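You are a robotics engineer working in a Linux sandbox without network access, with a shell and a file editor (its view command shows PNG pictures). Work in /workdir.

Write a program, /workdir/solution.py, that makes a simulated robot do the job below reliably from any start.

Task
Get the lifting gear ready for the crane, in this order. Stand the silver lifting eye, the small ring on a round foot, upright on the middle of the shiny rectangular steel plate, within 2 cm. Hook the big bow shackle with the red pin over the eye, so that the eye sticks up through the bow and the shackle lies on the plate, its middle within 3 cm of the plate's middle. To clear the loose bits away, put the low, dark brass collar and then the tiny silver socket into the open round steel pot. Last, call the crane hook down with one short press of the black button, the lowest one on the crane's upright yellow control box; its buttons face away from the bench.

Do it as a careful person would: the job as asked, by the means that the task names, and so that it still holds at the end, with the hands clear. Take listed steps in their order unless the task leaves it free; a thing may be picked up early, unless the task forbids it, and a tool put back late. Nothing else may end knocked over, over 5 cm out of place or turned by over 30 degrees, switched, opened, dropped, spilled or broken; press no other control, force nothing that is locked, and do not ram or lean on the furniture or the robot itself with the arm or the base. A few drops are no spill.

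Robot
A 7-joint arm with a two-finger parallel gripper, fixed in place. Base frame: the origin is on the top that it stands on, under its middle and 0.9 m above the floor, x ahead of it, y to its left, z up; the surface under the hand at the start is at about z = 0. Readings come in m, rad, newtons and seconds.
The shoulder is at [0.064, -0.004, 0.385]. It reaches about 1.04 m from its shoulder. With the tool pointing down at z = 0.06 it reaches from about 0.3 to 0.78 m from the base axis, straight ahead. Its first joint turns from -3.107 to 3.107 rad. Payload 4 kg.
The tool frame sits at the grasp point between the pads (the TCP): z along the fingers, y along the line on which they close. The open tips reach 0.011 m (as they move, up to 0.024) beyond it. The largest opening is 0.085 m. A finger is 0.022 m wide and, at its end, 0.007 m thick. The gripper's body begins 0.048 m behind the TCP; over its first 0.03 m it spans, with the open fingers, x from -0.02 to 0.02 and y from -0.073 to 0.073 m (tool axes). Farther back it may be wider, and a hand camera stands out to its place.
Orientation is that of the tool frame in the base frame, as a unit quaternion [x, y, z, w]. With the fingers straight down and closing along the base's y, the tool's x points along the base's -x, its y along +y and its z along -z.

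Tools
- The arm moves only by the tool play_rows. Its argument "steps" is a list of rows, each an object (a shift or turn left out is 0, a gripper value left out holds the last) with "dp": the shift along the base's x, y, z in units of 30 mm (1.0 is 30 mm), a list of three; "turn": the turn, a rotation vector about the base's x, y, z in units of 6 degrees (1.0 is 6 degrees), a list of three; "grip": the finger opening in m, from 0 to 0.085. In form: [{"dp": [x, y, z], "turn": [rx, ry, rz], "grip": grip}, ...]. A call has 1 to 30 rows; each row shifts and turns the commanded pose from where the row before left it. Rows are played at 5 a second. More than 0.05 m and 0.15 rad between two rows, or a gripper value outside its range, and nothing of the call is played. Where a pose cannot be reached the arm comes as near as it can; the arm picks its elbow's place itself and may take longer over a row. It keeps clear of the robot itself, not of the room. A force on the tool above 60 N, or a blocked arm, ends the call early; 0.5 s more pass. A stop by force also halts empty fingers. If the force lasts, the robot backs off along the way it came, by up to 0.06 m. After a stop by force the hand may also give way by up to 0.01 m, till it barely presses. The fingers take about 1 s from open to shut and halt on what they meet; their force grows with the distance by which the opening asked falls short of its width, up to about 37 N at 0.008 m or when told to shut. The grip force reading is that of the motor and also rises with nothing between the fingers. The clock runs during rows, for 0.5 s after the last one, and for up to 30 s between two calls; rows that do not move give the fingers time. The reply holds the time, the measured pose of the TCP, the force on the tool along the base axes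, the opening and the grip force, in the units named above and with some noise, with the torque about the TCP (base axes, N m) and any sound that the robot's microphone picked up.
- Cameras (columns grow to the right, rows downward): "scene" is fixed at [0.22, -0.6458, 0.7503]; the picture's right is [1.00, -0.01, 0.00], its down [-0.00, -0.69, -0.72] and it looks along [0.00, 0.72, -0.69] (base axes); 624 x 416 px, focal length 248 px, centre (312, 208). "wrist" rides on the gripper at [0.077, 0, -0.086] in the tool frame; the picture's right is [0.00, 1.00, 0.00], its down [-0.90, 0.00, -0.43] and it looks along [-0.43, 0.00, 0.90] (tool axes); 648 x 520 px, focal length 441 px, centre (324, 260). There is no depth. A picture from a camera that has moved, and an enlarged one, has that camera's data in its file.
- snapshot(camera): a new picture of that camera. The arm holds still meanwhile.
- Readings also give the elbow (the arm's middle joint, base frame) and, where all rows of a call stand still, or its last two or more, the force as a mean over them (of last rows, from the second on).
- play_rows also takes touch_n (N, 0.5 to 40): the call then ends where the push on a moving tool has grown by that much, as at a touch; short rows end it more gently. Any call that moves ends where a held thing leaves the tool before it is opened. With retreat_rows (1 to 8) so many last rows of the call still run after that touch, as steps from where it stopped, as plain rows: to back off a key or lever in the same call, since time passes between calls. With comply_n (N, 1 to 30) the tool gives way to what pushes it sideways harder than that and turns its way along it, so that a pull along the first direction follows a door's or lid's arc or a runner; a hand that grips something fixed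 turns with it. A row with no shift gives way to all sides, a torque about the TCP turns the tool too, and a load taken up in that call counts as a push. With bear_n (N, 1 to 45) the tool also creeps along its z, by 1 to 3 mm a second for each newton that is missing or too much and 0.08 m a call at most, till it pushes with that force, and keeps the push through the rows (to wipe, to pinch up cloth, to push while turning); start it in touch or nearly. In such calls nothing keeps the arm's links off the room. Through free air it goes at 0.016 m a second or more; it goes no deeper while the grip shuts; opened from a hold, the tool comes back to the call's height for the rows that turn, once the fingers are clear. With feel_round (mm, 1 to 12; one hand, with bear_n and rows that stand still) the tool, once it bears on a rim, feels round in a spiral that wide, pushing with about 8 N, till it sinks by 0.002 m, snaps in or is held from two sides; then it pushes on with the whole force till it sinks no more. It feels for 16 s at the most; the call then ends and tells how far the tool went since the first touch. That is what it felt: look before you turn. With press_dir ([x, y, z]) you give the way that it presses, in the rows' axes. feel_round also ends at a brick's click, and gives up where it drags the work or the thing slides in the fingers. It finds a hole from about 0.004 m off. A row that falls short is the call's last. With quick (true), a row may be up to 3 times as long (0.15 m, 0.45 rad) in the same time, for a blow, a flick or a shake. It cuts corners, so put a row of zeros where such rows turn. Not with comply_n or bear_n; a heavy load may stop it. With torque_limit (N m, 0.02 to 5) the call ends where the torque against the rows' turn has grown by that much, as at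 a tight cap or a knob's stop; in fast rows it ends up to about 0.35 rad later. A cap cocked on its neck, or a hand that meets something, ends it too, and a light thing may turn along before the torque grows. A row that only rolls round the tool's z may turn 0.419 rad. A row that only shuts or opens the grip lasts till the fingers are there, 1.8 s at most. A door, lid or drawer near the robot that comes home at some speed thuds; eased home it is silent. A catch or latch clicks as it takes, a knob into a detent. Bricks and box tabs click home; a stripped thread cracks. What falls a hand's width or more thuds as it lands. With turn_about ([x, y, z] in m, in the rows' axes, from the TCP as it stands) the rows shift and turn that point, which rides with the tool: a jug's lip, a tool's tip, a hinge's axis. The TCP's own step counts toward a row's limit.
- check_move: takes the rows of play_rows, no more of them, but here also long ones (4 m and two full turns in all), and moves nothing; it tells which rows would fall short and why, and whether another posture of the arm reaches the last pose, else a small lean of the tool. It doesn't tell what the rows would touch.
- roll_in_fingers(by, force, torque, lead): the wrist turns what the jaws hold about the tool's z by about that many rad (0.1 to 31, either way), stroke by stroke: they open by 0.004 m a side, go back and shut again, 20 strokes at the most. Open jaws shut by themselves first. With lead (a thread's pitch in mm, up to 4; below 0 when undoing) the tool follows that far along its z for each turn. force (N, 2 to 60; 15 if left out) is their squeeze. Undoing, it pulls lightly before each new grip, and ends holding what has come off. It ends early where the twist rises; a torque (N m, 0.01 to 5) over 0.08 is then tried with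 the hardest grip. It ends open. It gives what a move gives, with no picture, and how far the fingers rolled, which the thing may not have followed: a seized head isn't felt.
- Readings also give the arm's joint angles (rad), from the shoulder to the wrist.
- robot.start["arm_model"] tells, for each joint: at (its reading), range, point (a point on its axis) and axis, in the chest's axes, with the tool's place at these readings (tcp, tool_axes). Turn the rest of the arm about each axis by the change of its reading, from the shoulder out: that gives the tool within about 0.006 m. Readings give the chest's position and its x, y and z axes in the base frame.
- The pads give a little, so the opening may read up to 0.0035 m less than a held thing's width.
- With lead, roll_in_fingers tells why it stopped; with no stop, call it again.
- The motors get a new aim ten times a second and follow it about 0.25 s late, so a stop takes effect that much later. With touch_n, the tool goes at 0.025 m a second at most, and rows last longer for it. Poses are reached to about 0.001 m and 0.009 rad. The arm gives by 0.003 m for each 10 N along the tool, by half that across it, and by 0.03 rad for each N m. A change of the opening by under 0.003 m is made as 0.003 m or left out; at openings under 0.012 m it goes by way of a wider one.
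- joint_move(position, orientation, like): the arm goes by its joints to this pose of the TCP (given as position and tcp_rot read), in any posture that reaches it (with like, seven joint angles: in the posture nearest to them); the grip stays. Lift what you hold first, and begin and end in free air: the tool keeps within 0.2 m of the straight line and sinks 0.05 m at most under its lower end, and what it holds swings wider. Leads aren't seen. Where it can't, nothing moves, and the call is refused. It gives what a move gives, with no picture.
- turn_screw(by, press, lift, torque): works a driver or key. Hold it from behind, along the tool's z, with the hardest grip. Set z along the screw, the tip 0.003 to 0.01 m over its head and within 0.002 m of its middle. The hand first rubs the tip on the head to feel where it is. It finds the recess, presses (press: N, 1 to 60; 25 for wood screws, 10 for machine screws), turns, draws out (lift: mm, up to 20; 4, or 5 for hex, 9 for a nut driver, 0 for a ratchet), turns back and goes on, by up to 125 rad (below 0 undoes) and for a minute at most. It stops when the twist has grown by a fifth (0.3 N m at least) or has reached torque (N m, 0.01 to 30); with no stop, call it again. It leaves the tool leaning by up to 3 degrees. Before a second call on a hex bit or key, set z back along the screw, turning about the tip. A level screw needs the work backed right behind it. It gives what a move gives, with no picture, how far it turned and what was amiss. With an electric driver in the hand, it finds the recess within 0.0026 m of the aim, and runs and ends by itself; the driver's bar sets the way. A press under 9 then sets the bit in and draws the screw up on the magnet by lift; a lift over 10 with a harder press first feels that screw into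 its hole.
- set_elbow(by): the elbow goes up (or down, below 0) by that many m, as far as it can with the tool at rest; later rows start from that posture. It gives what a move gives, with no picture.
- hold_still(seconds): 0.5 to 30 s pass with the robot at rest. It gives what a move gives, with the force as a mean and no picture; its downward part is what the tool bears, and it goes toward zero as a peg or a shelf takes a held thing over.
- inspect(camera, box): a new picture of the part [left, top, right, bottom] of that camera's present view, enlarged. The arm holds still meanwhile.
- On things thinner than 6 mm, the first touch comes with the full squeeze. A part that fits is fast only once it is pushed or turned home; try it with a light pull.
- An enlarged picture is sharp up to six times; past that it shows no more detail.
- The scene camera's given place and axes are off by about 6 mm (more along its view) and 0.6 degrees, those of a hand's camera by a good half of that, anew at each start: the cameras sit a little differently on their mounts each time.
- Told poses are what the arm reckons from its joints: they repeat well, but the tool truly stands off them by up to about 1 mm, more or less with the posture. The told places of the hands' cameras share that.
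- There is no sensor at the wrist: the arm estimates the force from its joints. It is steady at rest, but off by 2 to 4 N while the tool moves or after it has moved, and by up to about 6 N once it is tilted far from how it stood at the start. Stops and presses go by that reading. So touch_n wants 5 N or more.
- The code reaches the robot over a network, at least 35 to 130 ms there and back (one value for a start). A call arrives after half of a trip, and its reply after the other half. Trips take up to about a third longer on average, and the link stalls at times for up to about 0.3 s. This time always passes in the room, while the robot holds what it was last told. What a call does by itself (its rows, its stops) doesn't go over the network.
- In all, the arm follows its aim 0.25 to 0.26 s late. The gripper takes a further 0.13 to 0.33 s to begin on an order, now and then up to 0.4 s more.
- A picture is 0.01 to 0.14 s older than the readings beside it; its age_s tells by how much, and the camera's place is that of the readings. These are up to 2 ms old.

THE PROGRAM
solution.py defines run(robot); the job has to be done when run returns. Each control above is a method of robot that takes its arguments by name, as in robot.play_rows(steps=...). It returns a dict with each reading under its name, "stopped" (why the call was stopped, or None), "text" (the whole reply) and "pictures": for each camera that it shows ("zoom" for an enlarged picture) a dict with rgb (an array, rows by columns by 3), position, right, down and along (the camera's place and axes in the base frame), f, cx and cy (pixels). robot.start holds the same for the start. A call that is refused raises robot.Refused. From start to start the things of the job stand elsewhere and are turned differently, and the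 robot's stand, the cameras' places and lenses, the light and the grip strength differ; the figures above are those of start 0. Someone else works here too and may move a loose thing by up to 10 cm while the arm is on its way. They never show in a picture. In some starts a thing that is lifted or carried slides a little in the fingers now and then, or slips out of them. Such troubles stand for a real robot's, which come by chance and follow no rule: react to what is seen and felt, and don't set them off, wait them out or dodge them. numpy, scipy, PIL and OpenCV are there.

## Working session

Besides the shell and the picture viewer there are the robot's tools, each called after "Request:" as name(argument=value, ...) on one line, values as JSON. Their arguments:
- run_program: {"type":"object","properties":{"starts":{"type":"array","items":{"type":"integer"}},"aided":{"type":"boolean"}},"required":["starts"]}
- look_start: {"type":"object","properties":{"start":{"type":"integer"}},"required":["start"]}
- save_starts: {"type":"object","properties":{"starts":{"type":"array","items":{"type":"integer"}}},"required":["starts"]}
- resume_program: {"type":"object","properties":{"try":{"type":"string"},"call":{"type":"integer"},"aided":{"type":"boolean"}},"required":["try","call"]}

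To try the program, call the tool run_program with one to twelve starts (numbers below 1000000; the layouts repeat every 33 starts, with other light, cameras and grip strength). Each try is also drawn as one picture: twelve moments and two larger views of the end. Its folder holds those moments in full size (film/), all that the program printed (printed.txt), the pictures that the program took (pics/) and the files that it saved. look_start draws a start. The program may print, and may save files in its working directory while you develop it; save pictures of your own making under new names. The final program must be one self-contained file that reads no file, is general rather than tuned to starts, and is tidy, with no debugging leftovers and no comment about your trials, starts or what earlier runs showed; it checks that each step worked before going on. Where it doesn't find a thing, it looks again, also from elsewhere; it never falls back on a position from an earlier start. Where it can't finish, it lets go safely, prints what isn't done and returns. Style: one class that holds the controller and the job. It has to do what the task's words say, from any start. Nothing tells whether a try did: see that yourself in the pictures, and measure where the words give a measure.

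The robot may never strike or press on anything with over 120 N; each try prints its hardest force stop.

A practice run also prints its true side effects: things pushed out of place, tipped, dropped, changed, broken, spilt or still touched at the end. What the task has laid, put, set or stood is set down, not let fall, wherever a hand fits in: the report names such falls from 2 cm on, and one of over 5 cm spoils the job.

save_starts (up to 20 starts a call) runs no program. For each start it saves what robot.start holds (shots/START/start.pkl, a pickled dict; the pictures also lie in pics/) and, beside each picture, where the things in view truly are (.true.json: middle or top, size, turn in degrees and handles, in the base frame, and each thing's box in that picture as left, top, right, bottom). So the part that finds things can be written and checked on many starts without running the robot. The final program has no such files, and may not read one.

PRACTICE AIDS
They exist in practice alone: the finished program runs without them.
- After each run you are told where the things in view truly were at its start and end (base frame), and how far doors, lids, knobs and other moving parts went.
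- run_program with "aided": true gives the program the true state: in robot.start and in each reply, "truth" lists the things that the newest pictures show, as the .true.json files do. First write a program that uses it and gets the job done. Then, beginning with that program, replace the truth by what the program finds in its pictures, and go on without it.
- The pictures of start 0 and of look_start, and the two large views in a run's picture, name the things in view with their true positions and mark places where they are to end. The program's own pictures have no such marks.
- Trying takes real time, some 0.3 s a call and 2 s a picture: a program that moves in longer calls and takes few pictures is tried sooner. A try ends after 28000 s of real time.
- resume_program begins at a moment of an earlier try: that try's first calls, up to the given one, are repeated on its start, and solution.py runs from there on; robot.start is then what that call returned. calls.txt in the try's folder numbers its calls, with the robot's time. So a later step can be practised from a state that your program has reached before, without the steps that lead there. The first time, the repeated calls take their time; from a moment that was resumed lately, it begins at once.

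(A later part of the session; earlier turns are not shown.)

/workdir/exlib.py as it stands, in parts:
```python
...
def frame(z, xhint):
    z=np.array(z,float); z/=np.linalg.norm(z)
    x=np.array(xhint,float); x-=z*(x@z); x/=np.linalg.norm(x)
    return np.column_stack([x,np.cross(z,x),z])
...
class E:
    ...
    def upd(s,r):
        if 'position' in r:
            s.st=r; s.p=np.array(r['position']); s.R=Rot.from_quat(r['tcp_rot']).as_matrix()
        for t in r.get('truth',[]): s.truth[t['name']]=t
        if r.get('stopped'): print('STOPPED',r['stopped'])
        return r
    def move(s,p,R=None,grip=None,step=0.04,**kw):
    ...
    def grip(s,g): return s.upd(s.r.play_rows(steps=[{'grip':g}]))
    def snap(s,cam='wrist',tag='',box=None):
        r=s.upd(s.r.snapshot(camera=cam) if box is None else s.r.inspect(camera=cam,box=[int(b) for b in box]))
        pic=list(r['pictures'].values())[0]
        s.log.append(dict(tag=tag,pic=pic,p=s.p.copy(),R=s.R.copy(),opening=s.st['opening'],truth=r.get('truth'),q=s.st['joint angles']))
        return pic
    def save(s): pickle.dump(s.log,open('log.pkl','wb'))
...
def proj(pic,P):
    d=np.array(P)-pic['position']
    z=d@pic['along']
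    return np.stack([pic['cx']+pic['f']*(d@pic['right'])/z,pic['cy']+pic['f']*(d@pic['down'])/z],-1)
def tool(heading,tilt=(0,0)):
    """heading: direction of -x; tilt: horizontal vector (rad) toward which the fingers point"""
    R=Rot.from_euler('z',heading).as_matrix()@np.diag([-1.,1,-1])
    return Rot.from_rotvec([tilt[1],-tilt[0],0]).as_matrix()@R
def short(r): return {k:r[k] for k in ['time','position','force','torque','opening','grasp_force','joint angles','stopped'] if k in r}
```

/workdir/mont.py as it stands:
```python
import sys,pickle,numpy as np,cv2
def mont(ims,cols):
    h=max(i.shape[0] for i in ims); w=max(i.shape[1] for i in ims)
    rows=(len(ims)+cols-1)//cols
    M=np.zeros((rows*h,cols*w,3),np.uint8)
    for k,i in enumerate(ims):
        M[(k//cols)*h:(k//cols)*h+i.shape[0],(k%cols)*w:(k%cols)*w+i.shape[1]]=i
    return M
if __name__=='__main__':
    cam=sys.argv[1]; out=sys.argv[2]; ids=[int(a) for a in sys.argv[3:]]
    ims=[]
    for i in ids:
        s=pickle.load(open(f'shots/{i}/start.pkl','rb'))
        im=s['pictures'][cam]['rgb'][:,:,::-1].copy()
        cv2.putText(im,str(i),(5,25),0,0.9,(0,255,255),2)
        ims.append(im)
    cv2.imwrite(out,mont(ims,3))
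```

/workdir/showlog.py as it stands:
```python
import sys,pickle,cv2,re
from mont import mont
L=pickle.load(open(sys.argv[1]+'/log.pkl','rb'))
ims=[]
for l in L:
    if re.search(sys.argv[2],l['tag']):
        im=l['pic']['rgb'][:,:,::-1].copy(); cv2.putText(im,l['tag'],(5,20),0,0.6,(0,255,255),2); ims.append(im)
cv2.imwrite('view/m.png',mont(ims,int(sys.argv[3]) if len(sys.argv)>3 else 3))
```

View /workdir/view/m.png

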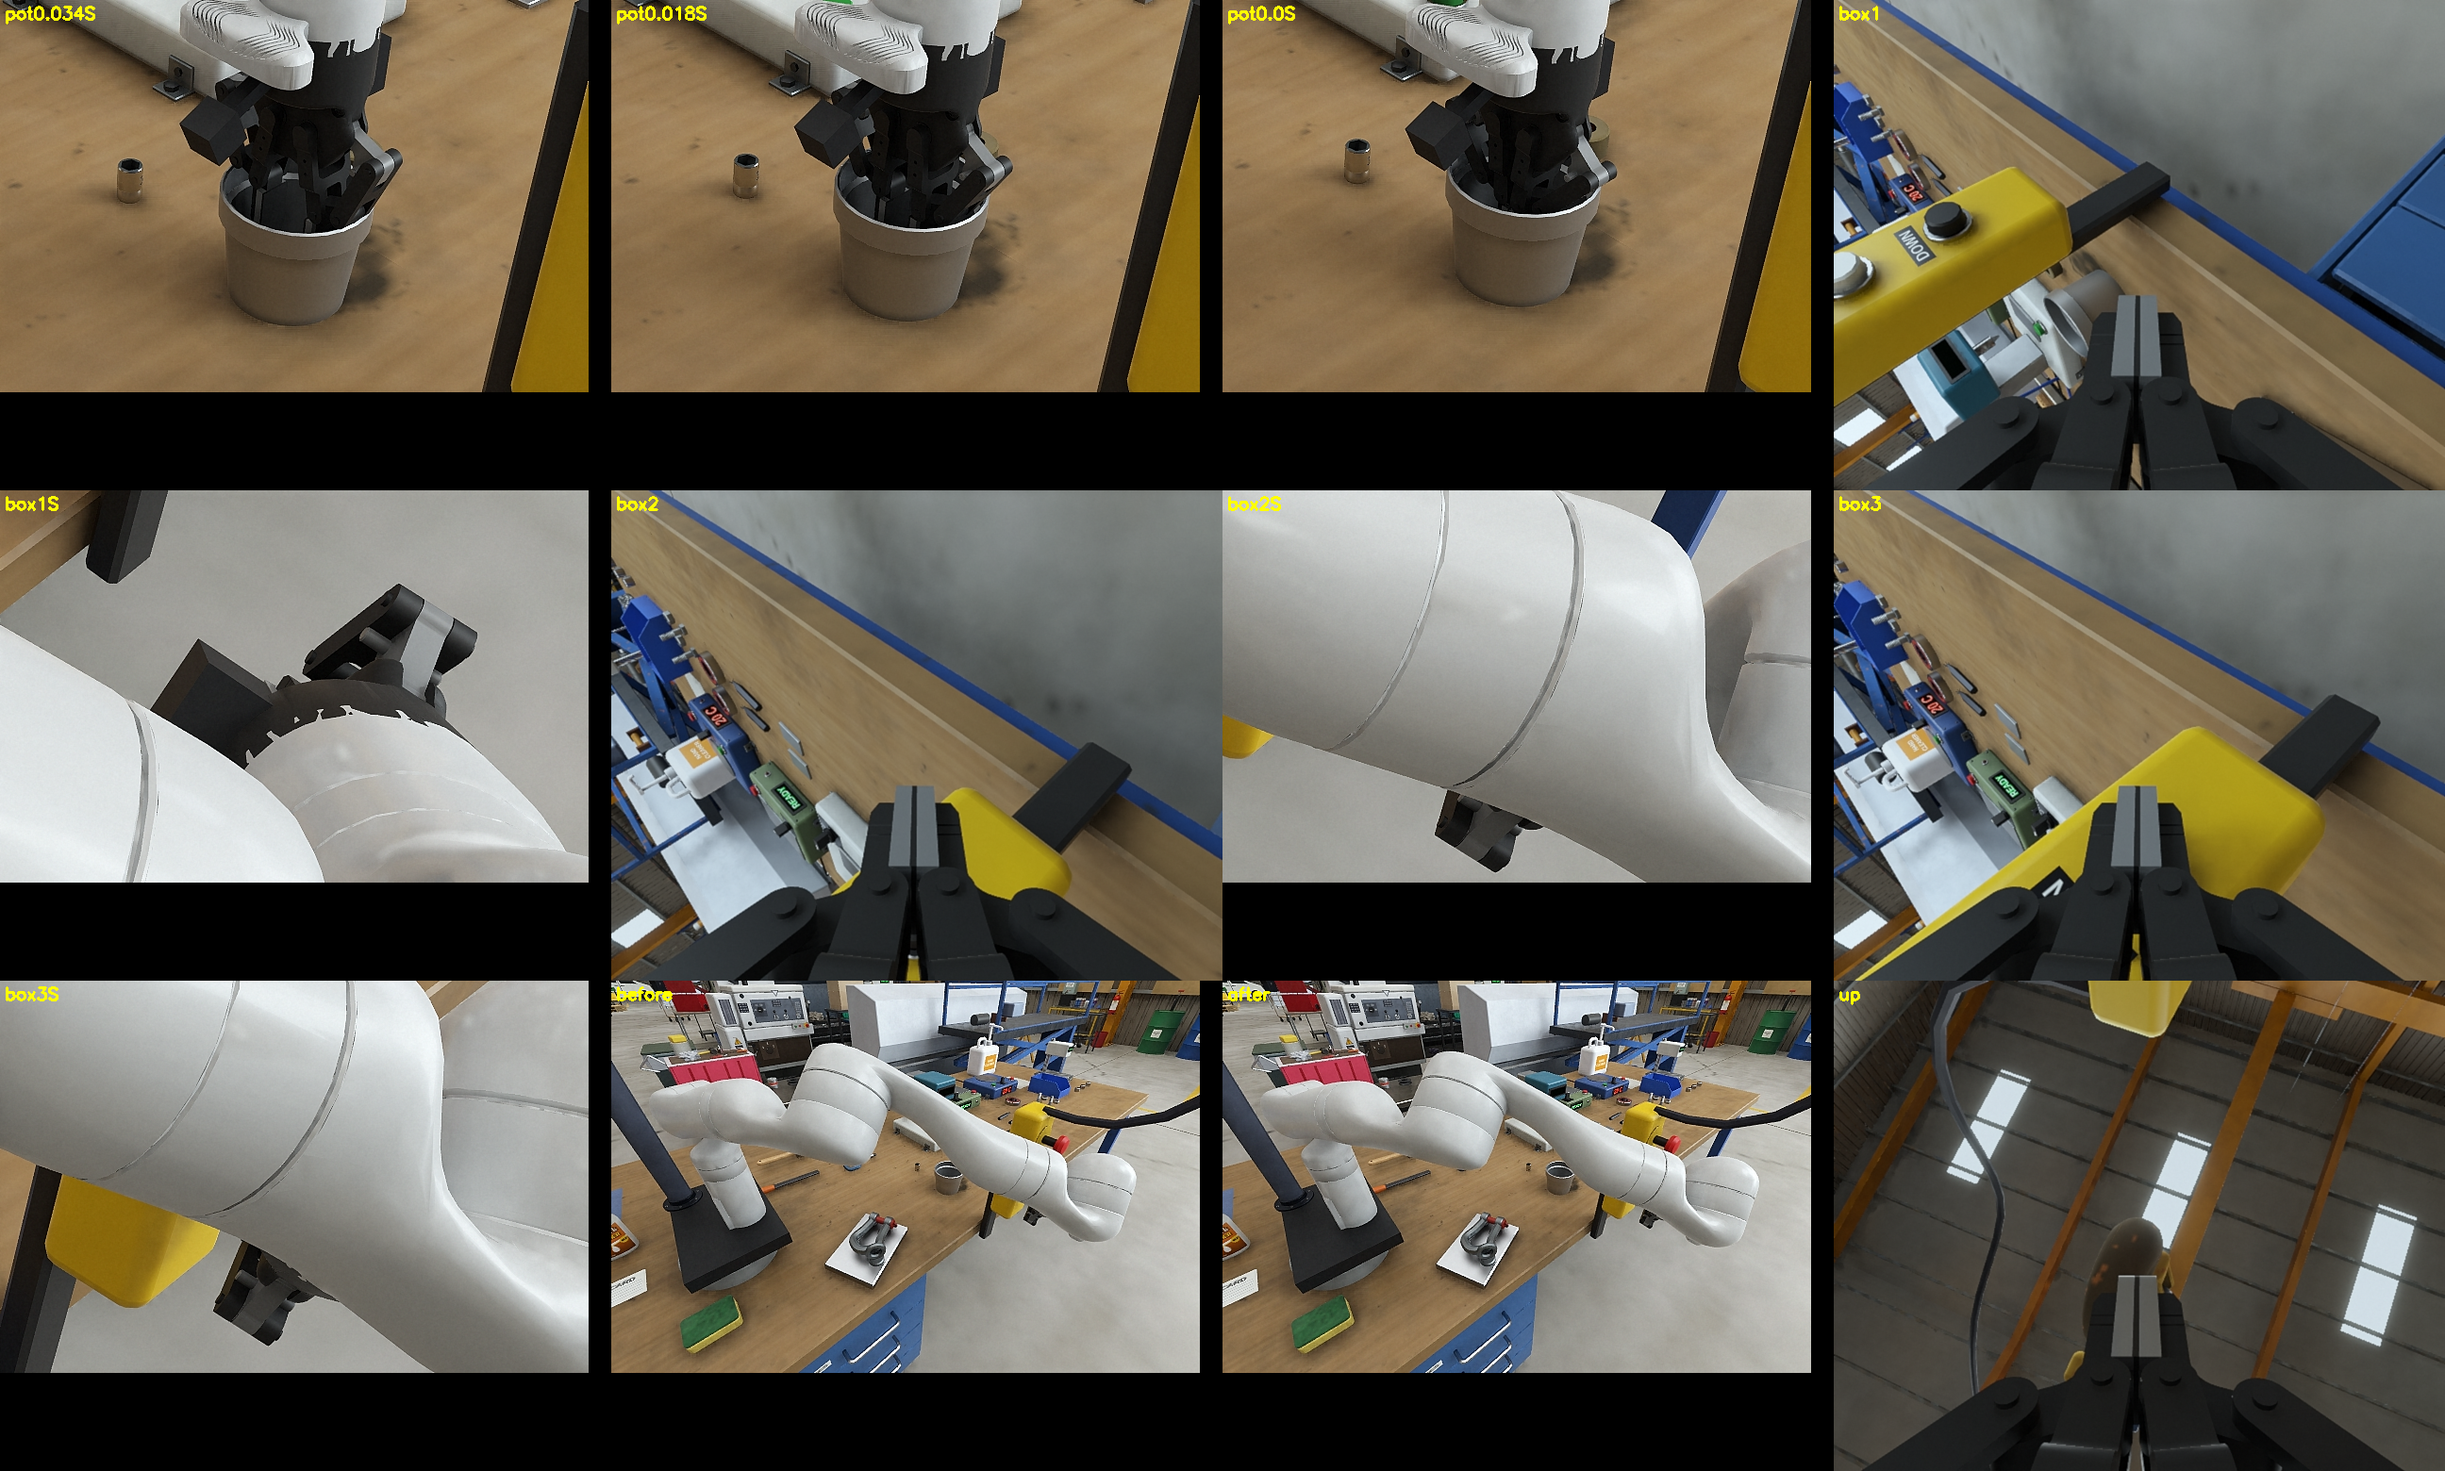

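```bash
cd /workdir && cat exlib.py > solution.py; cat >> solution.py <<'EOF'
def run(robot):
    e=E(robot); T=e.truth
    def C(n): return np.array(T[n]['centre'])
    def tr(n): print('   ',n,{k:T[n].get(k) for k in ['centre','yaw','tilt','foot_top_z','pivot','now'] if k in T[n]})
    def both(tag):
        e.snap('wrist',tag); u=proj(robot.start['pictures']['scene'],e.p+[0,0,0.02]); e.snap('scene',tag+'S',[u[0]-45,u[1]-30,u[0]+45,u[1]+30])
    n='big bow shackle'
    e.move([0.35,0.2,0.25],tool(np.radians(90)))
    for x,tilt,zc in [(-0.018,0,0.018),(-0.012,0,0.018),(-0.025,30,0.014),(-0.025,40,0.014)]:
        s=C(n); a=np.radians(T[n]['yaw']); ax=np.array([np.cos(a),np.sin(a),0]); hs=a+np.pi
        R=tool(hs,np.radians(tilt)*ax[:2]); g=s+x*ax; g[2]=zc
        if tilt: g=g+0.011*ax-R@[0.011,0,-0.002]
        print('=====',x,tilt)
        e.move(g+[0,0,0.06]-0.01*ax,R,grip=0.085); e.move(g-0.01*ax,R,touch_n=10); e.move(g,R,touch_n=10);  e.move(g,R); print(np.round(e.p-g,4)); tr(n)
        print('grip',short(e.grip(0.0))); tr(n)
        e.move(e.p+[0,0,0.06]); print(short(e.upd(robot.hold_still(seconds=1.5)))); both(f'sh{x}{tilt}'); tr(n)
        e.move(g,R,step=0.01); e.grip(0.085); e.move(e.p+[0,0,0.07]); e.snap('wrist','down'); tr(n)
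    e.move([0.35,0.15,0.25],tool(np.radians(60))); e.grip(0)
    e.move([0.45,-0.12,0.25],tool(np.radians(60)))
    u=np.array([.7071,.7071,0]); v=np.array([-.7071,.7071,0])
    b=np.array([0.743,0.116,0.16])-0.006*v
    yaw,dip=np.radians(30),np.radians(40)
    z=np.cos(yaw)*np.cos(dip)*u+np.sin(yaw)*np.cos(dip)*v-[0,0,np.sin(dip)]
    R=frame(z,-v); tipc=R@np.array([-0.009,0,0.0225])
    e.move(b-tipc-0.24*u-0.07*v+[0,0,0.10],R); e.snap('wrist','box0')
    e.move(b-tipc-0.2*u-0.07*v+[0,0,0.03],R); e.snap('wrist','box1')
    e.move(b-tipc-0.1*u-0.04*v+[0,0,0.03],R); e.snap('wrist','box2')
    e.move(b-tipc-0.03*v,R); e.move(b-tipc-0.008*v,R)
    e.snap('scene','before',[330,0,480,100]); tr('crane hook')
    e.snap('scene','beforeF')
    for k in range(9):
        r=e.move(b-tipc+(-0.008+0.002*(k+1))*v,R); print(k,round((e.p-b+tipc)@v,4),np.round(np.array(r['force'])@v,1),r['time'],r.get('heard'),T['crane hoist down button']['now'] if 'crane hoist down button' in T else None,T['crane hook']['centre'])
        if r.get('heard'): break
    r=e.move(b-tipc-0.03*v,R); print(r['time'],r.get('heard'),T['crane hook']['centre'])
    for k in range(4):
        r=e.upd(robot.hold_still(seconds=1)); e.snap('scene','afterF'); print(r['time'],r.get('heard'),T['crane hook']['centre'])
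    e.snap('scene','after',[330,0,480,100]); tr('crane hook')
    e.save()
EOF
```

```text
(no output)
```

Request:
run_program(starts=[11], aided=true)

```text
start 11: the program crashed; ended at 87 s after 65 calls; force stops 0; side effects: none; picture: runs/006_start11/film.png
truly, at the start (base frame, m): lifting eye middle [0.381, 0.452, 0.031], turned 4.0 degrees; jig plate middle [0.504, 0.252, 0.01], turned -114.0 degrees; big bow shackle middle [0.261, 0.129, 0.014], turned -45.0 degrees; brass collar middle [0.344, 0.289, 0.01], turned -71.0 degrees; oil pot middle [0.638, 0.526, 0.04], turned -164.0 degrees; socket middle [0.558, 0.124, 0.014], turned 82.0 degrees; crane emergency stop middle [0.762, 0.098, 0.31], slid to 0.0 (shut 0.0, open 0.012)
truly, at the end (base frame, m): jig plate middle [0.504, 0.252, 0.01], turned -114.0 degrees; big bow shackle middle [0.282, 0.109, 0.014], turned -43.0 degrees; brass collar middle [0.344, 0.289, 0.01], turned -71.0 degrees; crane emergency stop middle [0.762, 0.098, 0.31], slid to 0.0 (shut 0.0, open 0.012)
truly, parts that move: crane emergency stop slides from 0 (shut) to 12 (open) mm: 0 at the start, 0 to 0 on the way, 0 at the end; main bench gauge drawer slides from 0 (shut) to 400 (open) mm: 0 at the start, 0 to 0 on the way, 0 at the end; main bench drill drawer slides from 0 (shut) to 400 (open) mm: 0 at the start, 0 to 0 on the way, 0 at the end
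, 'yaw': -43.0, 'tilt': 3, 'foot_top_z': [-0.007, 0.036]}
{'time': 54.0, 'position': [0.2552, 0.1334, 0.0663], 'force': [-2.1, 0.4, -12.2], 'torque': [0.37, 0.08, 0.07], 'opening': 0.0755, 'grasp_force': 42.4, 'joint angles': [0.473, 1.44, -1.134, 2.449, 1.557, 1.634, 2.611], 'stopped': None}
    big bow shackle {'centre': [0.275, 0.114, 0.063], 'yaw': -44.0, 'tilt': 3, 'foot_top_z': [0.042, 0.084]}
    big bow shackle {'centre': [0.276, 0.114, 0.014], 'yaw': -43.0, 'tilt': 3, 'foot_top_z': [-0.007, 0.036]}
===== -0.025 40
STOPPED stopped in row 2: the force on the tool changed by as much as was asked; the commanded pose now lies on the row's line, as far along as the tool got
STOPPED stopped in row 1: the force on the tool changed by as much as was asked; the commanded pose now lies on the row's line, as far along as the tool got
[-0.0052  0.006   0.0097]
    big bow shackle {'centre': [0.276, 0.114, 0.014], 'yaw': -43.0, 'tilt': 3, 'foot_top_z': [-0.007, 0.036]}
grip {'time': 67.5, 'position': [0.2564, 0.1339, 0.0182], 'force': [-13.6, 10.7, 39.4], 'torque': [-0.13, 0.76, 0.08], 'opening': 0.0755, 'grasp_force': 43.2, 'joint angles': [0.672, 1.571, -0.92, 2.318, 1.614, 1.669, 2.515], 'stopped': None}
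    big bow shackle {'centre': [0.277, 0.114, 0.014], 'yaw': -43.0, 'tilt': 3, 'foot_top_z': [-0.007, 0.036]}
{'time': 70.6, 'position': [0.2602, 0.1282, 0.0654], 'force': [-2.5, 1.5, -12.9], 'torque': [0.53, -0.14, -0.1], 'opening': 0.0755, 'grasp_force': 41.7, 'joint angles': [0.648, 1.463, -1.009, 2.384, 1.499, 1.677, 2.531], 'stopped': None}
    big bow shackle {'centre': [0.281, 0.109, 0.061], 'yaw': -43.0, 'tilt': 3, 'foot_top_z': [0.04, 0.083]}
    big bow shackle {'centre': [0.282, 0.109, 0.014], 'yaw': -43.0, 'tilt': 3, 'foot_top_z': [-0.007, 0.036]}
Traceback (most recent call last):
  File "solution.py", line 79, in run
    e.snap('scene','before',[330,0,480,100]); tr('crane hook')
                                              ~~^^^^^^^^^^^^^^
  File "solution.py", line 54, in tr
    def tr(n): print('   ',n,{k:T[n].get(k) for k in ['centre','yaw','tilt','foot_top_z','pivot','now'] if k in T[n]})
                                                                                                                ~^^^
KeyError: 'crane hook'
```

```bash
cd /workdir && head -40 runs/006_start11/printed.txt | cut -c1-260; cat runs/006_start11/calls.txt | tail -15
```

```text
===== -0.018 0
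[ 0.0003 -0.0002  0.0003]
    big bow shackle {'centre': [0.261, 0.129, 0.014], 'yaw': -45.0, 'tilt': 3, 'foot_top_z': [-0.007, 0.036]}
grip {'time': 15.5, 'position': [0.248, 0.1421, 0.0187], 'force': [-3.9, 0.2, 3.3], 'torque': [0.08, 0.13, 0.01], 'opening': 0.0774, 'grasp_force': 40.5, 'joint angles': [0.0, 1.316, -0.92, 2.513, 1.974, 0.995, 2.951], 'stopped': None}
    big bow shackle {'centre': [0.261, 0.129, 0.014], 'yaw': -45.0, 'tilt': 3, 'foot_top_z': [-0.007, 0.036]}
{'time': 19.7, 'position': [0.2504, 0.1427, 0.08], 'force': [0.3, 0.5, -14.3], 'torque': [0.03, 0.24, -0.01], 'opening': 0.0762, 'grasp_force': 43.2, 'joint angles': [-0.024, 1.049, -0.991, 2.527, 1.716, 0.822, 3.07], 'stopped': None}
    big bow shackle {'centre': [0.266, 0.127, 0.074], 'yaw': -46.0, 'tilt': 2, 'foot_top_z': [0.054, 0.094]}
    big bow shackle {'centre': [0.264, 0.126, 0.014], 'yaw': -44.0, 'tilt': 3, 'foot_top_z': [-0.007, 0.036]}
===== -0.012 0
[0.0001 0.0004 0.0003]
    big bow shackle {'centre': [0.264, 0.126, 0.014], 'yaw': -44.0, 'tilt': 3, 'foot_top_z': [-0.007, 0.036]}
grip {'time': 32.5, 'position': [0.2545, 0.1355, 0.0187], 'force': [-4.6, 2.7, 3.3], 'torque': [-0.26, 0.05, 0.06], 'opening': 0.0813, 'grasp_force': 39.0, 'joint angles': [0.047, 1.203, -0.764, 2.51, 2.047, 0.812, 2.922], 'stopped': None}
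    big bow shackle {'centre': [0.264, 0.126, 0.014], 'yaw': -44.0, 'tilt': 3, 'foot_top_z': [-0.007, 0.036]}
{'time': 36.5, 'position': [0.2559, 0.1354, 0.0785], 'force': [0.5, -0.1, -14.1], 'torque': [0.26, 0.33, -0.16], 'opening': 0.0762, 'grasp_force': 43.1, 'joint angles': [0.117, 0.876, -0.681, 2.531, 1.819, 0.522, 3.067], 'stopped': None}
    big bow shackle {'centre': [0.272, 0.12, 0.066], 'yaw': -44.0, 'tilt': 2, 'foot_top_z': [0.045, 0.086]}
    big bow shackle {'centre': [0.271, 0.118, 0.014], 'yaw': -44.0, 'tilt': 3, 'foot_top_z': [-0.007, 0.036]}
===== -0.025 30
STOPPED stopped in row 4: the force on the tool changed by as much as was asked; the commanded pose now lies on the row's line, as far along as the tool got
STOPPED stopped in row 1: the force on the tool changed by as much as was asked; the commanded pose now lies on the row's line, as far along as the tool got
[-0.0042  0.0048  0.0077]
    big bow shackle {'centre': [0.271, 0.118, 0.014], 'yaw': -44.0, 'tilt': 3, 'foot_top_z': [-0.007, 0.036]}
grip {'time': 50.1, 'position': [0.2518, 0.1387, 0.0183], 'force': [-11.0, 8.4, 36.6], 'torque': [-0.34, 0.78, 0.14], 'opening': 0.0755, 'grasp_force': 43.6, 'joint angles': [0.501, 1.548, -1.012, 2.405, 1.707, 1.618, 2.583], 'stopped': None}
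    big bow shackle {'centre': [0.273, 0.119, 0.014], 'yaw': -43.0, 'tilt': 3, 'foot_top_z': [-0.007, 0.036]}
{'time': 54.0, 'position': [0.2552, 0.1334, 0.0663], 'force': [-2.1, 0.4, -12.2], 'torque': [0.37, 0.08, 0.07], 'opening': 0.0755, 'grasp_force': 42.4, 'joint angles': [0.473, 1.44, -1.134, 2.449, 1.557, 1.634, 2.611], 'stopped': None}
    big bow shackle {'centre': [0.275, 0.114, 0.063], 'yaw': -44.0, 'tilt': 3, 'foot_top_z': [0.042, 0.084]}
    big bow shackle {'centre': [0.276, 0.114, 0.014], 'yaw': -43.0, 'tilt': 3, 'foot_top_z': [-0.007, 0.036]}
===== -0.025 40
STOPPED stopped in row 2: the force on the tool changed by as much as was asked; the commanded pose now lies on the row's line, as far along as the tool got
STOPPED stopped in row 1: the force on the tool changed by as much as was asked; the commanded pose now lies on the row's line, as far along as the tool got
[-0.0052  0.006   0.0097]
    big bow shackle {'centre': [0.276, 0.114, 0.014], 'yaw': -43.0, 'tilt': 3, 'foot_top_z': [-0.007, 0.036]}
grip {'time': 67.5, 'position': [0.2564, 0.1339, 0.0182], 'force': [-13.6, 10.7, 39.4], 'torque': [-0.13, 0.76, 0.08], 'opening': 0.0755, 'grasp_force': 43.2, 'joint angles': [0.672, 1.571, -0.92, 2.318, 1.614, 1.669, 2.515], 'stopped': None}
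    big bow shackle {'centre': [0.277, 0.114, 0.014], 'yaw': -43.0, 'tilt': 3, 'foot_top_z': [-0.007, 0.036]}
{'time': 70.6, 'position': [0.2602, 0.1282, 0.0654], 'force': [-2.5, 1.5, -12.9], 'torque': [0.53, -0.14, -0.1], 'opening': 0.0755, 'grasp_force': 41.7, 'joint angles': [0.648, 1.463, -1.009, 2.384, 1.499, 1.677, 2.531], 'stopped': None}
    big bow shackle {'centre': [0.281, 0.109, 0.061], 'yaw': -43.0, 'tilt': 3, 'foot_top_z': [0.04, 0.083]}
    big bow shackle {'centre': [0.282, 0.109, 0.014], 'yaw': -43.0, 'tilt': 3, 'foot_top_z': [-0.007, 0.036]}
Traceback (most recent call last):
51 74.5 s play_rows
52 75.5 s play_rows
53 75.5 s snapshot
54 78.3 s play_rows
55 80.3 s play_rows
56 82.6 s play_rows
57 83.4 s play_rows
58 83.5 s snapshot
59 84.3 s play_rows
60 84.3 s snapshot
61 85.1 s play_rows
62 85.2 s snapshot
63 86.0 s play_rows
64 86.8 s play_rows
65 86.8 s inspect
```

```bash
cd /workdir && cat exlib.py > solution.py; cat >> solution.py <<'EOF'
def run(robot):
    e=E(robot); T=e.truth
    def C(n): return np.array(T[n]['centre'])
    def both(tag):
        e.snap('wrist',tag); u=proj(robot.start['pictures']['scene'],e.p+[0,0,0.02]); e.snap('scene',tag+'S',[u[0]-45,u[1]-30,u[0]+45,u[1]+30])
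    n='big bow shackle'
    if abs(C(n)[0]-0.312)<0.002:
        e.move([0.35,0.0,0.25],tool(np.radians(90)))
        for x,tilt in [(-0.021,0),(-0.018,0),(-0.021,20),(-0.021,35),(-0.026,35),(-0.021,45),(-0.021,-20)]:
            s=C(n); a=np.radians(T[n]['yaw']); ax=np.array([np.cos(a),np.sin(a),0]); hs=a+np.pi
            def rel(tag): d=C(n)-e.p; print('  ',tag,'fwd %.1f up %.1f'%(d@ax*1000,d[2]*1000),'tilt',T[n]['tilt'],T[n]['foot_top_z'],'open',e.st['opening'],e.st['grasp_force'],'F',e.st['force'],'tq',round(np.array(e.st['torque'])@np.cross([0,0,1],ax),2))
            t=np.radians(tilt)
            R=tool(hs,t*ax[:2]); g=s+x*ax; g[2]=0.002+0.0145*np.cos(t)+0.011*abs(np.sin(t))
            print('=====',x,tilt)
            e.move(g+[0,0,0.06]-0.01*ax,R,grip=0.085); e.move(g-0.01*ax,R,step=0.02); e.move(g,R);  e.move(g,R); rel('at')
            e.grip(0.0); rel('grip')
            e.move(e.p+[0,0,0.07],step=0.015); rel('lift')
            p=e.p.copy(); e.move(p+[0.12,0,0.03],R); rel('moved'); e.move(p,R); rel('back'); e.upd(robot.hold_still(seconds=5)); rel('5s');  both(f'sh{x}{tilt}')
            e.move(g+[0,0,0.001],R,step=0.01); e.grip(0.085); e.move(e.p+[0,0,0.07]); e.snap('wrist','down')
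        e.save(); return
    e.move([0.35,0.15,0.25],tool(np.radians(60))); e.grip(0)
    e.move([0.45,-0.12,0.25],tool(np.radians(60)))
    u=np.array([.7071,.7071,0]); v=np.array([-.7071,.7071,0])
    b=np.array([0.743,0.116,0.16])-0.006*v
    yaw,dip=np.radians(30),np.radians(40)
    z=np.cos(yaw)*np.cos(dip)*u+np.sin(yaw)*np.cos(dip)*v-[0,0,np.sin(dip)]
    R=frame(z,-v); tipc=R@np.array([-0.009,0,0.0225])
    e.move(b-tipc-0.24*u-0.07*v+[0,0,0.10],R); e.snap('wrist','box0')
    e.move(b-tipc-0.2*u-0.07*v+[0,0,0.03],R); e.snap('wrist','box1')
    e.move(b-tipc-0.1*u-0.04*v+[0,0,0.03],R); e.snap('wrist','box2')
    e.move(b-tipc-0.03*v,R); e.move(b-tipc-0.008*v,R)
    e.snap('scene','before',[300,0,510,140])
    def hk(): return T.get('crane hook',{}).get('centre'), T.get('crane hoist down button',{}).get('now')
    for k in range(9):
        r=e.move(b-tipc+(-0.008+0.002*(k+1))*v,R); print(k,round((e.p-b+tipc)@v,4),np.round(np.array(r['force'])@v,1),r['time'],r.get('heard'),hk())
        if r.get('heard'): break
    r=e.move(b-tipc-0.03*v,R); print(r['time'],r.get('heard'),hk())
    for k in range(4):
        r=e.upd(robot.hold_still(seconds=1)); e.snap('scene','after',[300,0,510,140]); print(r['time'],r.get('heard'),hk())
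    e.save()
EOF
```

```text
(no output)
```

Request:
run_program(starts=[28,11], aided=true)

```text
start 28: the program ran to its end; ended at 186 s after 106 calls; force stops 2, the hardest at 76 N; side effects: none; picture: runs/007_start28/film.png
truly, at the start (base frame, m): lifting eye middle [0.448, -0.063, 0.031], turned -92.0 degrees; jig plate middle [0.278, -0.22, 0.01], turned -154.0 degrees; big bow shackle middle [0.312, 0.062, 0.014], turned -90.0 degrees; brass collar middle [0.778, -0.11, 0.01], turned 87.0 degrees; oil pot middle [0.632, -0.174, 0.04], turned 90.0 degrees; socket middle [0.624, -0.028, 0.014], turned 41.0 degrees; crane hoist down button middle [0.608, -0.444, 0.16], slid to -0.0 (shut 0.0, open 0.005); crane emergency stop middle [0.608, -0.47, 0.31], slid to 0.0 (shut 0.0, open 0.012); crane hoist up button middle [0.608, -0.444, 0.23], slid to -0.0 (shut 0.0, open 0.005)
truly, at the end (base frame, m): lifting eye middle [0.448, -0.063, 0.031], turned -92.0 degrees; jig plate middle [0.278, -0.22, 0.01], turned -154.0 degrees; big bow shackle middle [0.309, 0.102, 0.014], turned -85.0 degrees; brass collar middle [0.778, -0.11, 0.01], turned 87.0 degrees; oil pot middle [0.632, -0.174, 0.04], turned 90.0 degrees; socket middle [0.624, -0.028, 0.014], turned 41.0 degrees; crane hoist down button middle [0.608, -0.444, 0.16], slid to -0.0 (shut 0.0, open 0.005); micrometer middle [0.481, 0.144, 0.008], turned -3.0 degrees; hand file middle [0.201, 0.214, 0.011], turned 4.0 degrees; wire brush middle [0.3, 0.35, 0.02], turned 0.0 degrees; main bench gauge drawer middle [0.19, -0.124, -0.235], slid to 0.0 (shut 0.0, open 0.4); paste tin middle [0.62, 0.33, 0.035], turned -3.0 degrees
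truly, parts that move: crane hoist down button slides from 0 (shut) to 5 (open) mm: -0 at the start, -0 to -0 on the way, -0 at the end; crane emergency stop slides from 0 (shut) to 12 (open) mm: 0 at the start, 0 to 0 on the way, 0 at the end; crane hoist up button slides from 0 (shut) to 5 (open) mm: -0 at the start, -0 to -0 on the way, -0 at the end; main bench gauge drawer slides from 0 (shut) to 400 (open) mm: 0 at the start, 0 to 0 on the way, 0 at the end
measured one
   lift fwd 24.4 up -50.6 tilt 3 [-0.007, 0.036] open 0.0281 1.5 F [-3.0, -1.7, -2.2] tq -0.06
   moved fwd 24.4 up -81.3 tilt 3 [-0.007, 0.036] open 0.0 18.9 F [0.7, -1.5, -1.6] tq 0.0
   back fwd 24.0 up -49.7 tilt 3 [-0.007, 0.036] open 0.0 19.0 F [0.5, -0.7, -0.6] tq -0.07
   5s fwd 24.2 up -49.8 tilt 3 [-0.007, 0.036] open 0.0 18.7 F [0.7, -1.0, -0.6] tq -0.02
===== -0.026 35
   at fwd 23.3 up -11.8 tilt 3 [-0.007, 0.036] open 0.007 0.1 F [-4.8, 13.3, 40.9] tq 0.21
   grip fwd 22.9 up -11.9 tilt 3 [-0.007, 0.036] open 0.0 9.8 F [-2.6, 14.7, 41.8] tq -0.03
   lift fwd 14.9 up -66.4 tilt 3 [-0.007, 0.036] open 0.0 9.8 F [-0.2, -0.3, -2.4] tq -0.18
   moved fwd 12.3 up -96.4 tilt 3 [-0.007, 0.036] open 0.0 9.8 F [-0.5, -1.6, -1.4] tq -0.11
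   back fwd 14.4 up -65.9 tilt 3 [-0.007, 0.036] open 0.0 9.5 F [-1.1, -1.2, -1.5] tq -0.04
   5s fwd 14.4 up -65.8 tilt 3 [-0.007, 0.036] open 0.0 9.3 F [-0.4, -0.6, -1.5] tq -0.06
===== -0.021 45
STOPPED stopped in row 1: the force on the tool passed its limit at 76 N (the readings are from after the stop); the commanded pose is now the measured one
   at fwd 16.1 up -20.1 tilt 3 [-0.007, 0.036] open 0.055 0.0 F [2.3, -6.3, 6.8] tq -0.16
   grip fwd 19.5 up -15.5 tilt 3 [-0.007, 0.036] open 0.0 21.2 F [0.9, -1.5, -3.1] tq -0.23
   lift fwd 19.6 up -86.3 tilt 3 [-0.007, 0.036] open 0.0 21.0 F [0.7, -2.4, -3.0] tq -0.2
   moved fwd 16.3 up -116.1 tilt 3 [-0.007, 0.036] open 0.0 20.8 F [0.2, -1.5, -2.0] tq -0.15
   back fwd 19.8 up -86.4 tilt 3 [-0.007, 0.036] open 0.0 20.5 F [-2.0, -1.0, -0.9] tq -0.11
   5s fwd 19.7 up -86.3 tilt 3 [-0.007, 0.036] open 0.0 20.9 F [-2.0, -1.0, -0.9] tq -0.11
===== -0.021 -20
STOPPED stopped in row 1: the force on the tool passed its limit at 60 N (the readings are from after the stop); the commanded pose is now the measured one
   at fwd -39.9 up -16.6 tilt 3 [-0.007, 0.036] open 0.087 2.6 F [-3.3, 0.2, 31.2] tq 0.42
   grip fwd -41.1 up -17.1 tilt 3 [-0.007, 0.036] open 0.0846 23.1 F [-2.6, -1.2, 35.0] tq 0.57
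STOPPED stopped in row 3: the held thing left the tool; the commanded pose is now the measured one
   lift fwd -41.2 up -36.2 tilt 3 [-0.007, 0.036] open 0.0608 1.5 F [-0.9, 2.0, -1.7] tq -0.18
   moved fwd -47.5 up -66.2 tilt 3 [-0.007, 0.036] open 0.0 21.1 F [-0.9, -1.4, -1.2] tq 0.3
   back fwd -40.5 up -37.0 tilt 3 [-0.007, 0.036] open 0.0 21.1 F [-1.6, -1.3, -1.0] tq 0.2
   5s fwd -41.3 up -36.4 tilt 3 [-0.007, 0.036] open 0.0 21.6 F [-2.2, -1.6, -1.3] tq 0.27

start 11: the program ran to its end; ended at 25 s after 30 calls; force stops 0; side effects: none; picture: runs/007_start11/film.png
truly, at the start (base frame, m): lifting eye middle [0.381, 0.452, 0.031], turned 4.0 degrees; jig plate middle [0.504, 0.252, 0.01], turned -114.0 degrees; big bow shackle middle [0.261, 0.129, 0.014], turned -45.0 degrees; brass collar middle [0.344, 0.289, 0.01], turned -71.0 degrees; oil pot middle [0.638, 0.526, 0.04], turned -164.0 degrees; socket middle [0.558, 0.124, 0.014], turned 82.0 degrees; crane emergency stop middle [0.762, 0.098, 0.31], slid to 0.0 (shut 0.0, open 0.012)
truly, at the end (base frame, m): jig plate middle [0.504, 0.252, 0.01], turned -114.0 degrees; big bow shackle middle [0.261, 0.129, 0.014], turned -45.0 degrees; brass collar middle [0.344, 0.289, 0.01], turned -71.0 degrees; crane emergency stop middle [0.762, 0.098, 0.31], slid to 0.0 (shut 0.0, open 0.012)
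truly, parts that move: crane emergency stop slides from 0 (shut) to 12 (open) mm: 0 at the start, 0 to 0 on the way, 0 at the end
0 0.1032 1.1 11.4 None (None, None)
1 0.1035 1.1 12.2 None (None, None)
2 0.1045 1.0 13.0 None (None, None)
3 0.1055 0.6 13.8 None (None, None)
4 0.1057 0.5 14.6 None (None, None)
5 0.1067 1.1 15.3 None (None, None)
6 0.1069 0.8 16.1 None (None, None)
7 0.108 0.4 16.9 None (None, None)
8 0.108 0.1 17.7 None (None, None)
18.5 None (None, None)
20.0 None (None, None)
21.7 None (None, None)
23.3 None (None, None)
25.0 None (None, None)
```

```bash
cd /workdir; cat runs/007_start28/printed.txt runs/008_start11/printed.txt | cut -c1-200; python3 showlog.py runs/008_start11 '.' 4
```

```text
===== -0.021 0
   at fwd 21.2 up -2.6 tilt 3 [-0.007, 0.036] open 0.085 0.0 F [0.5, 0.8, -0.5] tq -0.11
   grip fwd 21.4 up -2.6 tilt 3 [-0.007, 0.036] open 0.076 25.7 F [-0.1, -0.7, -2.1] tq 0.13
   lift fwd 22.2 up 0.0 tilt 19 [0.045, 0.13] open 0.0757 24.2 F [-1.4, -0.5, -15.4] tq 0.15
   moved fwd 21.4 up 0.6 tilt 20 [0.072, 0.159] open 0.0757 24.4 F [-1.8, -1.2, -16.2] tq 0.27
   back fwd 22.2 up 0.3 tilt 20 [0.046, 0.133] open 0.0757 24.2 F [1.0, -1.7, -13.3] tq 0.36
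   5s fwd 22.2 up 0.1 tilt 20 [0.046, 0.132] open 0.0757 24.4 F [1.2, -0.5, -14.2] tq 0.2
===== -0.018 0
   at fwd 17.8 up -2.0 tilt 3 [-0.007, 0.036] open 0.085 0.1 F [-0.4, -0.8, -0.6] tq 0.1
   grip fwd 18.6 up -2.6 tilt 3 [-0.007, 0.036] open 0.078 24.7 F [3.0, 1.1, 0.4] tq 0.0
   lift fwd 21.9 up -3.1 tilt 12 [0.05, 0.118] open 0.076 24.5 F [0.5, 1.2, -14.8] tq -0.15
   moved fwd 21.9 up -4.0 tilt 13 [0.078, 0.147] open 0.076 24.5 F [-0.1, -0.8, -13.5] tq 0.08
   back fwd 22.4 up -3.2 tilt 13 [0.05, 0.12] open 0.076 24.7 F [-0.2, -0.4, -13.6] tq 0.16
   5s fwd 22.1 up -3.2 tilt 13 [0.05, 0.119] open 0.076 24.8 F [1.7, -1.1, -14.7] tq 0.21
===== -0.021 20
   at fwd 21.4 up -5.5 tilt 3 [-0.007, 0.036] open 0.085 0.1 F [-0.1, -1.2, -1.9] tq -0.11
   grip fwd 23.5 up -5.1 tilt 3 [-0.007, 0.036] open 0.0772 24.1 F [1.0, 1.7, 0.2] tq 0.0
   lift fwd 24.6 up -2.8 tilt 15 [0.049, 0.125] open 0.076 21.3 F [0.8, -1.4, -17.4] tq 0.06
   moved fwd 25.0 up -3.1 tilt 16 [0.078, 0.155] open 0.076 21.3 F [-0.3, -2.1, -14.5] tq 0.34
   back fwd 24.5 up -2.8 tilt 16 [0.049, 0.126] open 0.076 21.1 F [0.7, -1.3, -14.4] tq 0.22
   5s fwd 24.5 up -3.1 tilt 16 [0.05, 0.126] open 0.076 21.5 F [-0.5, -0.5, -16.2] tq -0.07
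===== -0.021 35
   at fwd 20.6 up -6.6 tilt 3 [-0.007, 0.036] open 0.085 0.0 F [-0.3, 0.1, -1.7] tq -0.05
   grip fwd 21.7 up -7.3 tilt 3 [-0.007, 0.036] open 0.0784 23.9 F [-0.6, 1.9, 3.9] tq 0.03
STOPPED stopped in row 4: the held thing left the tool; the commanded pose is now the measured one
   lift fwd 24.4 up -50.6 tilt 3 [-0.007, 0.036] open 0.0281 1.5 F [-3.0, -1.7, -2.2] tq -0.06
   moved fwd 24.4 up -81.3 tilt 3 [-0.007, 0.036] open 0.0 18.9 F [0.7, -1.5, -1.6] tq 0.0
   back fwd 24.0 up -49.7 tilt 3 [-0.007, 0.036] open 0.0 19.0 F [0.5, -0.7, -0.6] tq -0.07
   5s fwd 24.2 up -49.8 tilt 3 [-0.007, 0.036] open 0.0 18.7 F [0.7, -1.0, -0.6] tq -0.02
===== -0.026 35
   at fwd 23.3 up -11.8 tilt 3 [-0.007, 0.036] open 0.007 0.1 F [-4.8, 13.3, 40.9] tq 0.21
   grip fwd 22.9 up -11.9 tilt 3 [-0.007, 0.036] open 0.0 9.8 F [-2.6, 14.7, 41.8] tq -0.03
   lift fwd 14.9 up -66.4 tilt 3 [-0.007, 0.036] open 0.0 9.8 F [-0.2, -0.3, -2.4] tq -0.18
   moved fwd 12.3 up -96.4 tilt 3 [-0.007, 0.036] open 0.0 9.8 F [-0.5, -1.6, -1.4] tq -0.11
   back fwd 14.4 up -65.9 tilt 3 [-0.007, 0.036] open 0.0 9.5 F [-1.1, -1.2, -1.5] tq -0.04
   5s fwd 14.4 up -65.8 tilt 3 [-0.007, 0.036] open 0.0 9.3 F [-0.4, -0.6, -1.5] tq -0.06
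===== -0.021 45
STOPPED stopped in row 1: the force on the tool passed its limit at 76 N (the readings are from after the stop); the commanded pose is now the measured one
   at fwd 16.1 up -20.1 tilt 3 [-0.007, 0.036] open 0.055 0.0 F [2.3, -6.3, 6.8] tq -0.16
   grip fwd 19.5 up -15.5 tilt 3 [-0.007, 0.036] open 0.0 21.2 F [0.9, -1.5, -3.1] tq -0.23
   lift fwd 19.6 up -86.3 tilt 3 [-0.007, 0.036] open 0.0 21.0 F [0.7, -2.4, -3.0] tq -0.2
   moved fwd 16.3 up -116.1 tilt 3 [-0.007, 0.036] open 0.0 20.8 F [0.2, -1.5, -2.0] tq -0.15
   back fwd 19.8 up -86.4 tilt 3 [-0.007, 0.036] open 0.0 20.5 F [-2.0, -1.0, -0.9] tq -0.11
   5s fwd 19.7 up -86.3 tilt 3 [-0.007, 0.036] open 0.0 20.9 F [-2.0, -1.0, -0.9] tq -0.11
===== -0.021 -20
STOPPED stopped in row 1: the force on the tool passed its limit at 60 N (the readings are from after the stop); the commanded pose is now the measured one
   at fwd -39.9 up -16.6 tilt 3 [-0.007, 0.036] open 0.087 2.6 F [-3.3, 0.2, 31.2] tq 0.42
   grip fwd -41.1 up -17.1 tilt 3 [-0.007, 0.036] open 0.0846 23.1 F [-2.6, -1.2, 35.0] tq 0.57
STOPPED stopped in row 3: the held thing left the tool; the commanded pose is now the measured one
   lift fwd -41.2 up -36.2 tilt 3 [-0.007, 0.036] open 0.0608 1.5 F [-0.9, 2.0, -1.7] tq -0.18
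   moved fwd -47.5 up -66.2 tilt 3 [-0.007, 0.036] open 0.0 21.1 F [-0.9, -1.4, -1.2] tq 0.3
   back fwd -40.5 up -37.0 tilt 3 [-0.007, 0.036] open 0.0 21.1 F [-1.6, -1.3, -1.0] tq 0.2
   5s fwd -41.3 up -36.4 tilt 3 [-0.007, 0.036] open 0.0 21.6 F [-2.2, -1.6, -1.3] tq 0.27cat: runs/008_start11/printed.txt: No such file or directory
Traceback (most recent call last):
  File "/workdir/showlog.py", line 3, in <module>
    L=pickle.load(open(sys.argv[1]+'/log.pkl','rb'))
                  ~~~~^^^^^^^^^^^^^^^^^^^^^^^^^^^^^
FileNotFoundError: [Errno 2] No such file or directory: 'runs/008_start11/log.pkl'
```

```bash
cd /workdir && cat exlib.py > solution.py; cat >> solution.py <<'EOF'
def run(robot):
    e=E(robot); T=e.truth; sc=robot.start['pictures']['scene']
    a=np.radians(T['big bow shackle']['yaw']+90); u=np.array([np.cos(a),np.sin(a),0]); v=np.array([-u[1],u[0],0])
    for n,off in [('crane hoist down button',(0,0)),('crane hoist up button',(0,0)),('crane emergency stop',(0,-0.026)),('dot marker mark button',(0.187,0.499))]:
        if n in T: o=np.array(T[n]['centre'])-off[0]*u-off[1]*v; o[2]=0; break
    e.move([0.3,e.p[1]*0.6,0.5],tool(0))
    def shot(tag,c,rad):
        d=(c-sc['position'])@sc['along']; w=rad*sc['f']/d*1.15; q=proj(sc,c)
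        b=[max(0,q[0]-w*1.5),max(0,q[1]-w),min(624,q[0]+w*1.5),min(416,q[1]+w)]
        if b[2]-b[0]>20 and b[3]-b[1]>20: e.snap('scene',tag,b)
    shot('box',o+[0,0,0.2],0.2); shot('boxlow',o+[0,0,0.17],0.09); shot('boxtop',o+[0,0,0.31],0.09)
    shot('marker',o+0.27*u+0.62*v+[0,0,0.13],0.2); shot('base',np.array([-0.03,0,0.08]),0.2); shot('hook',o-0.134*u+0.06*v+[0,0,0.87],0.25)
    e.snap('scene','full')
    for l in e.log: l['bench']=(o,u,v)
    print([t for t in T.values() if 'hook' in t['name']],o)
    e.save()
EOF
```

```text
(no output)
```

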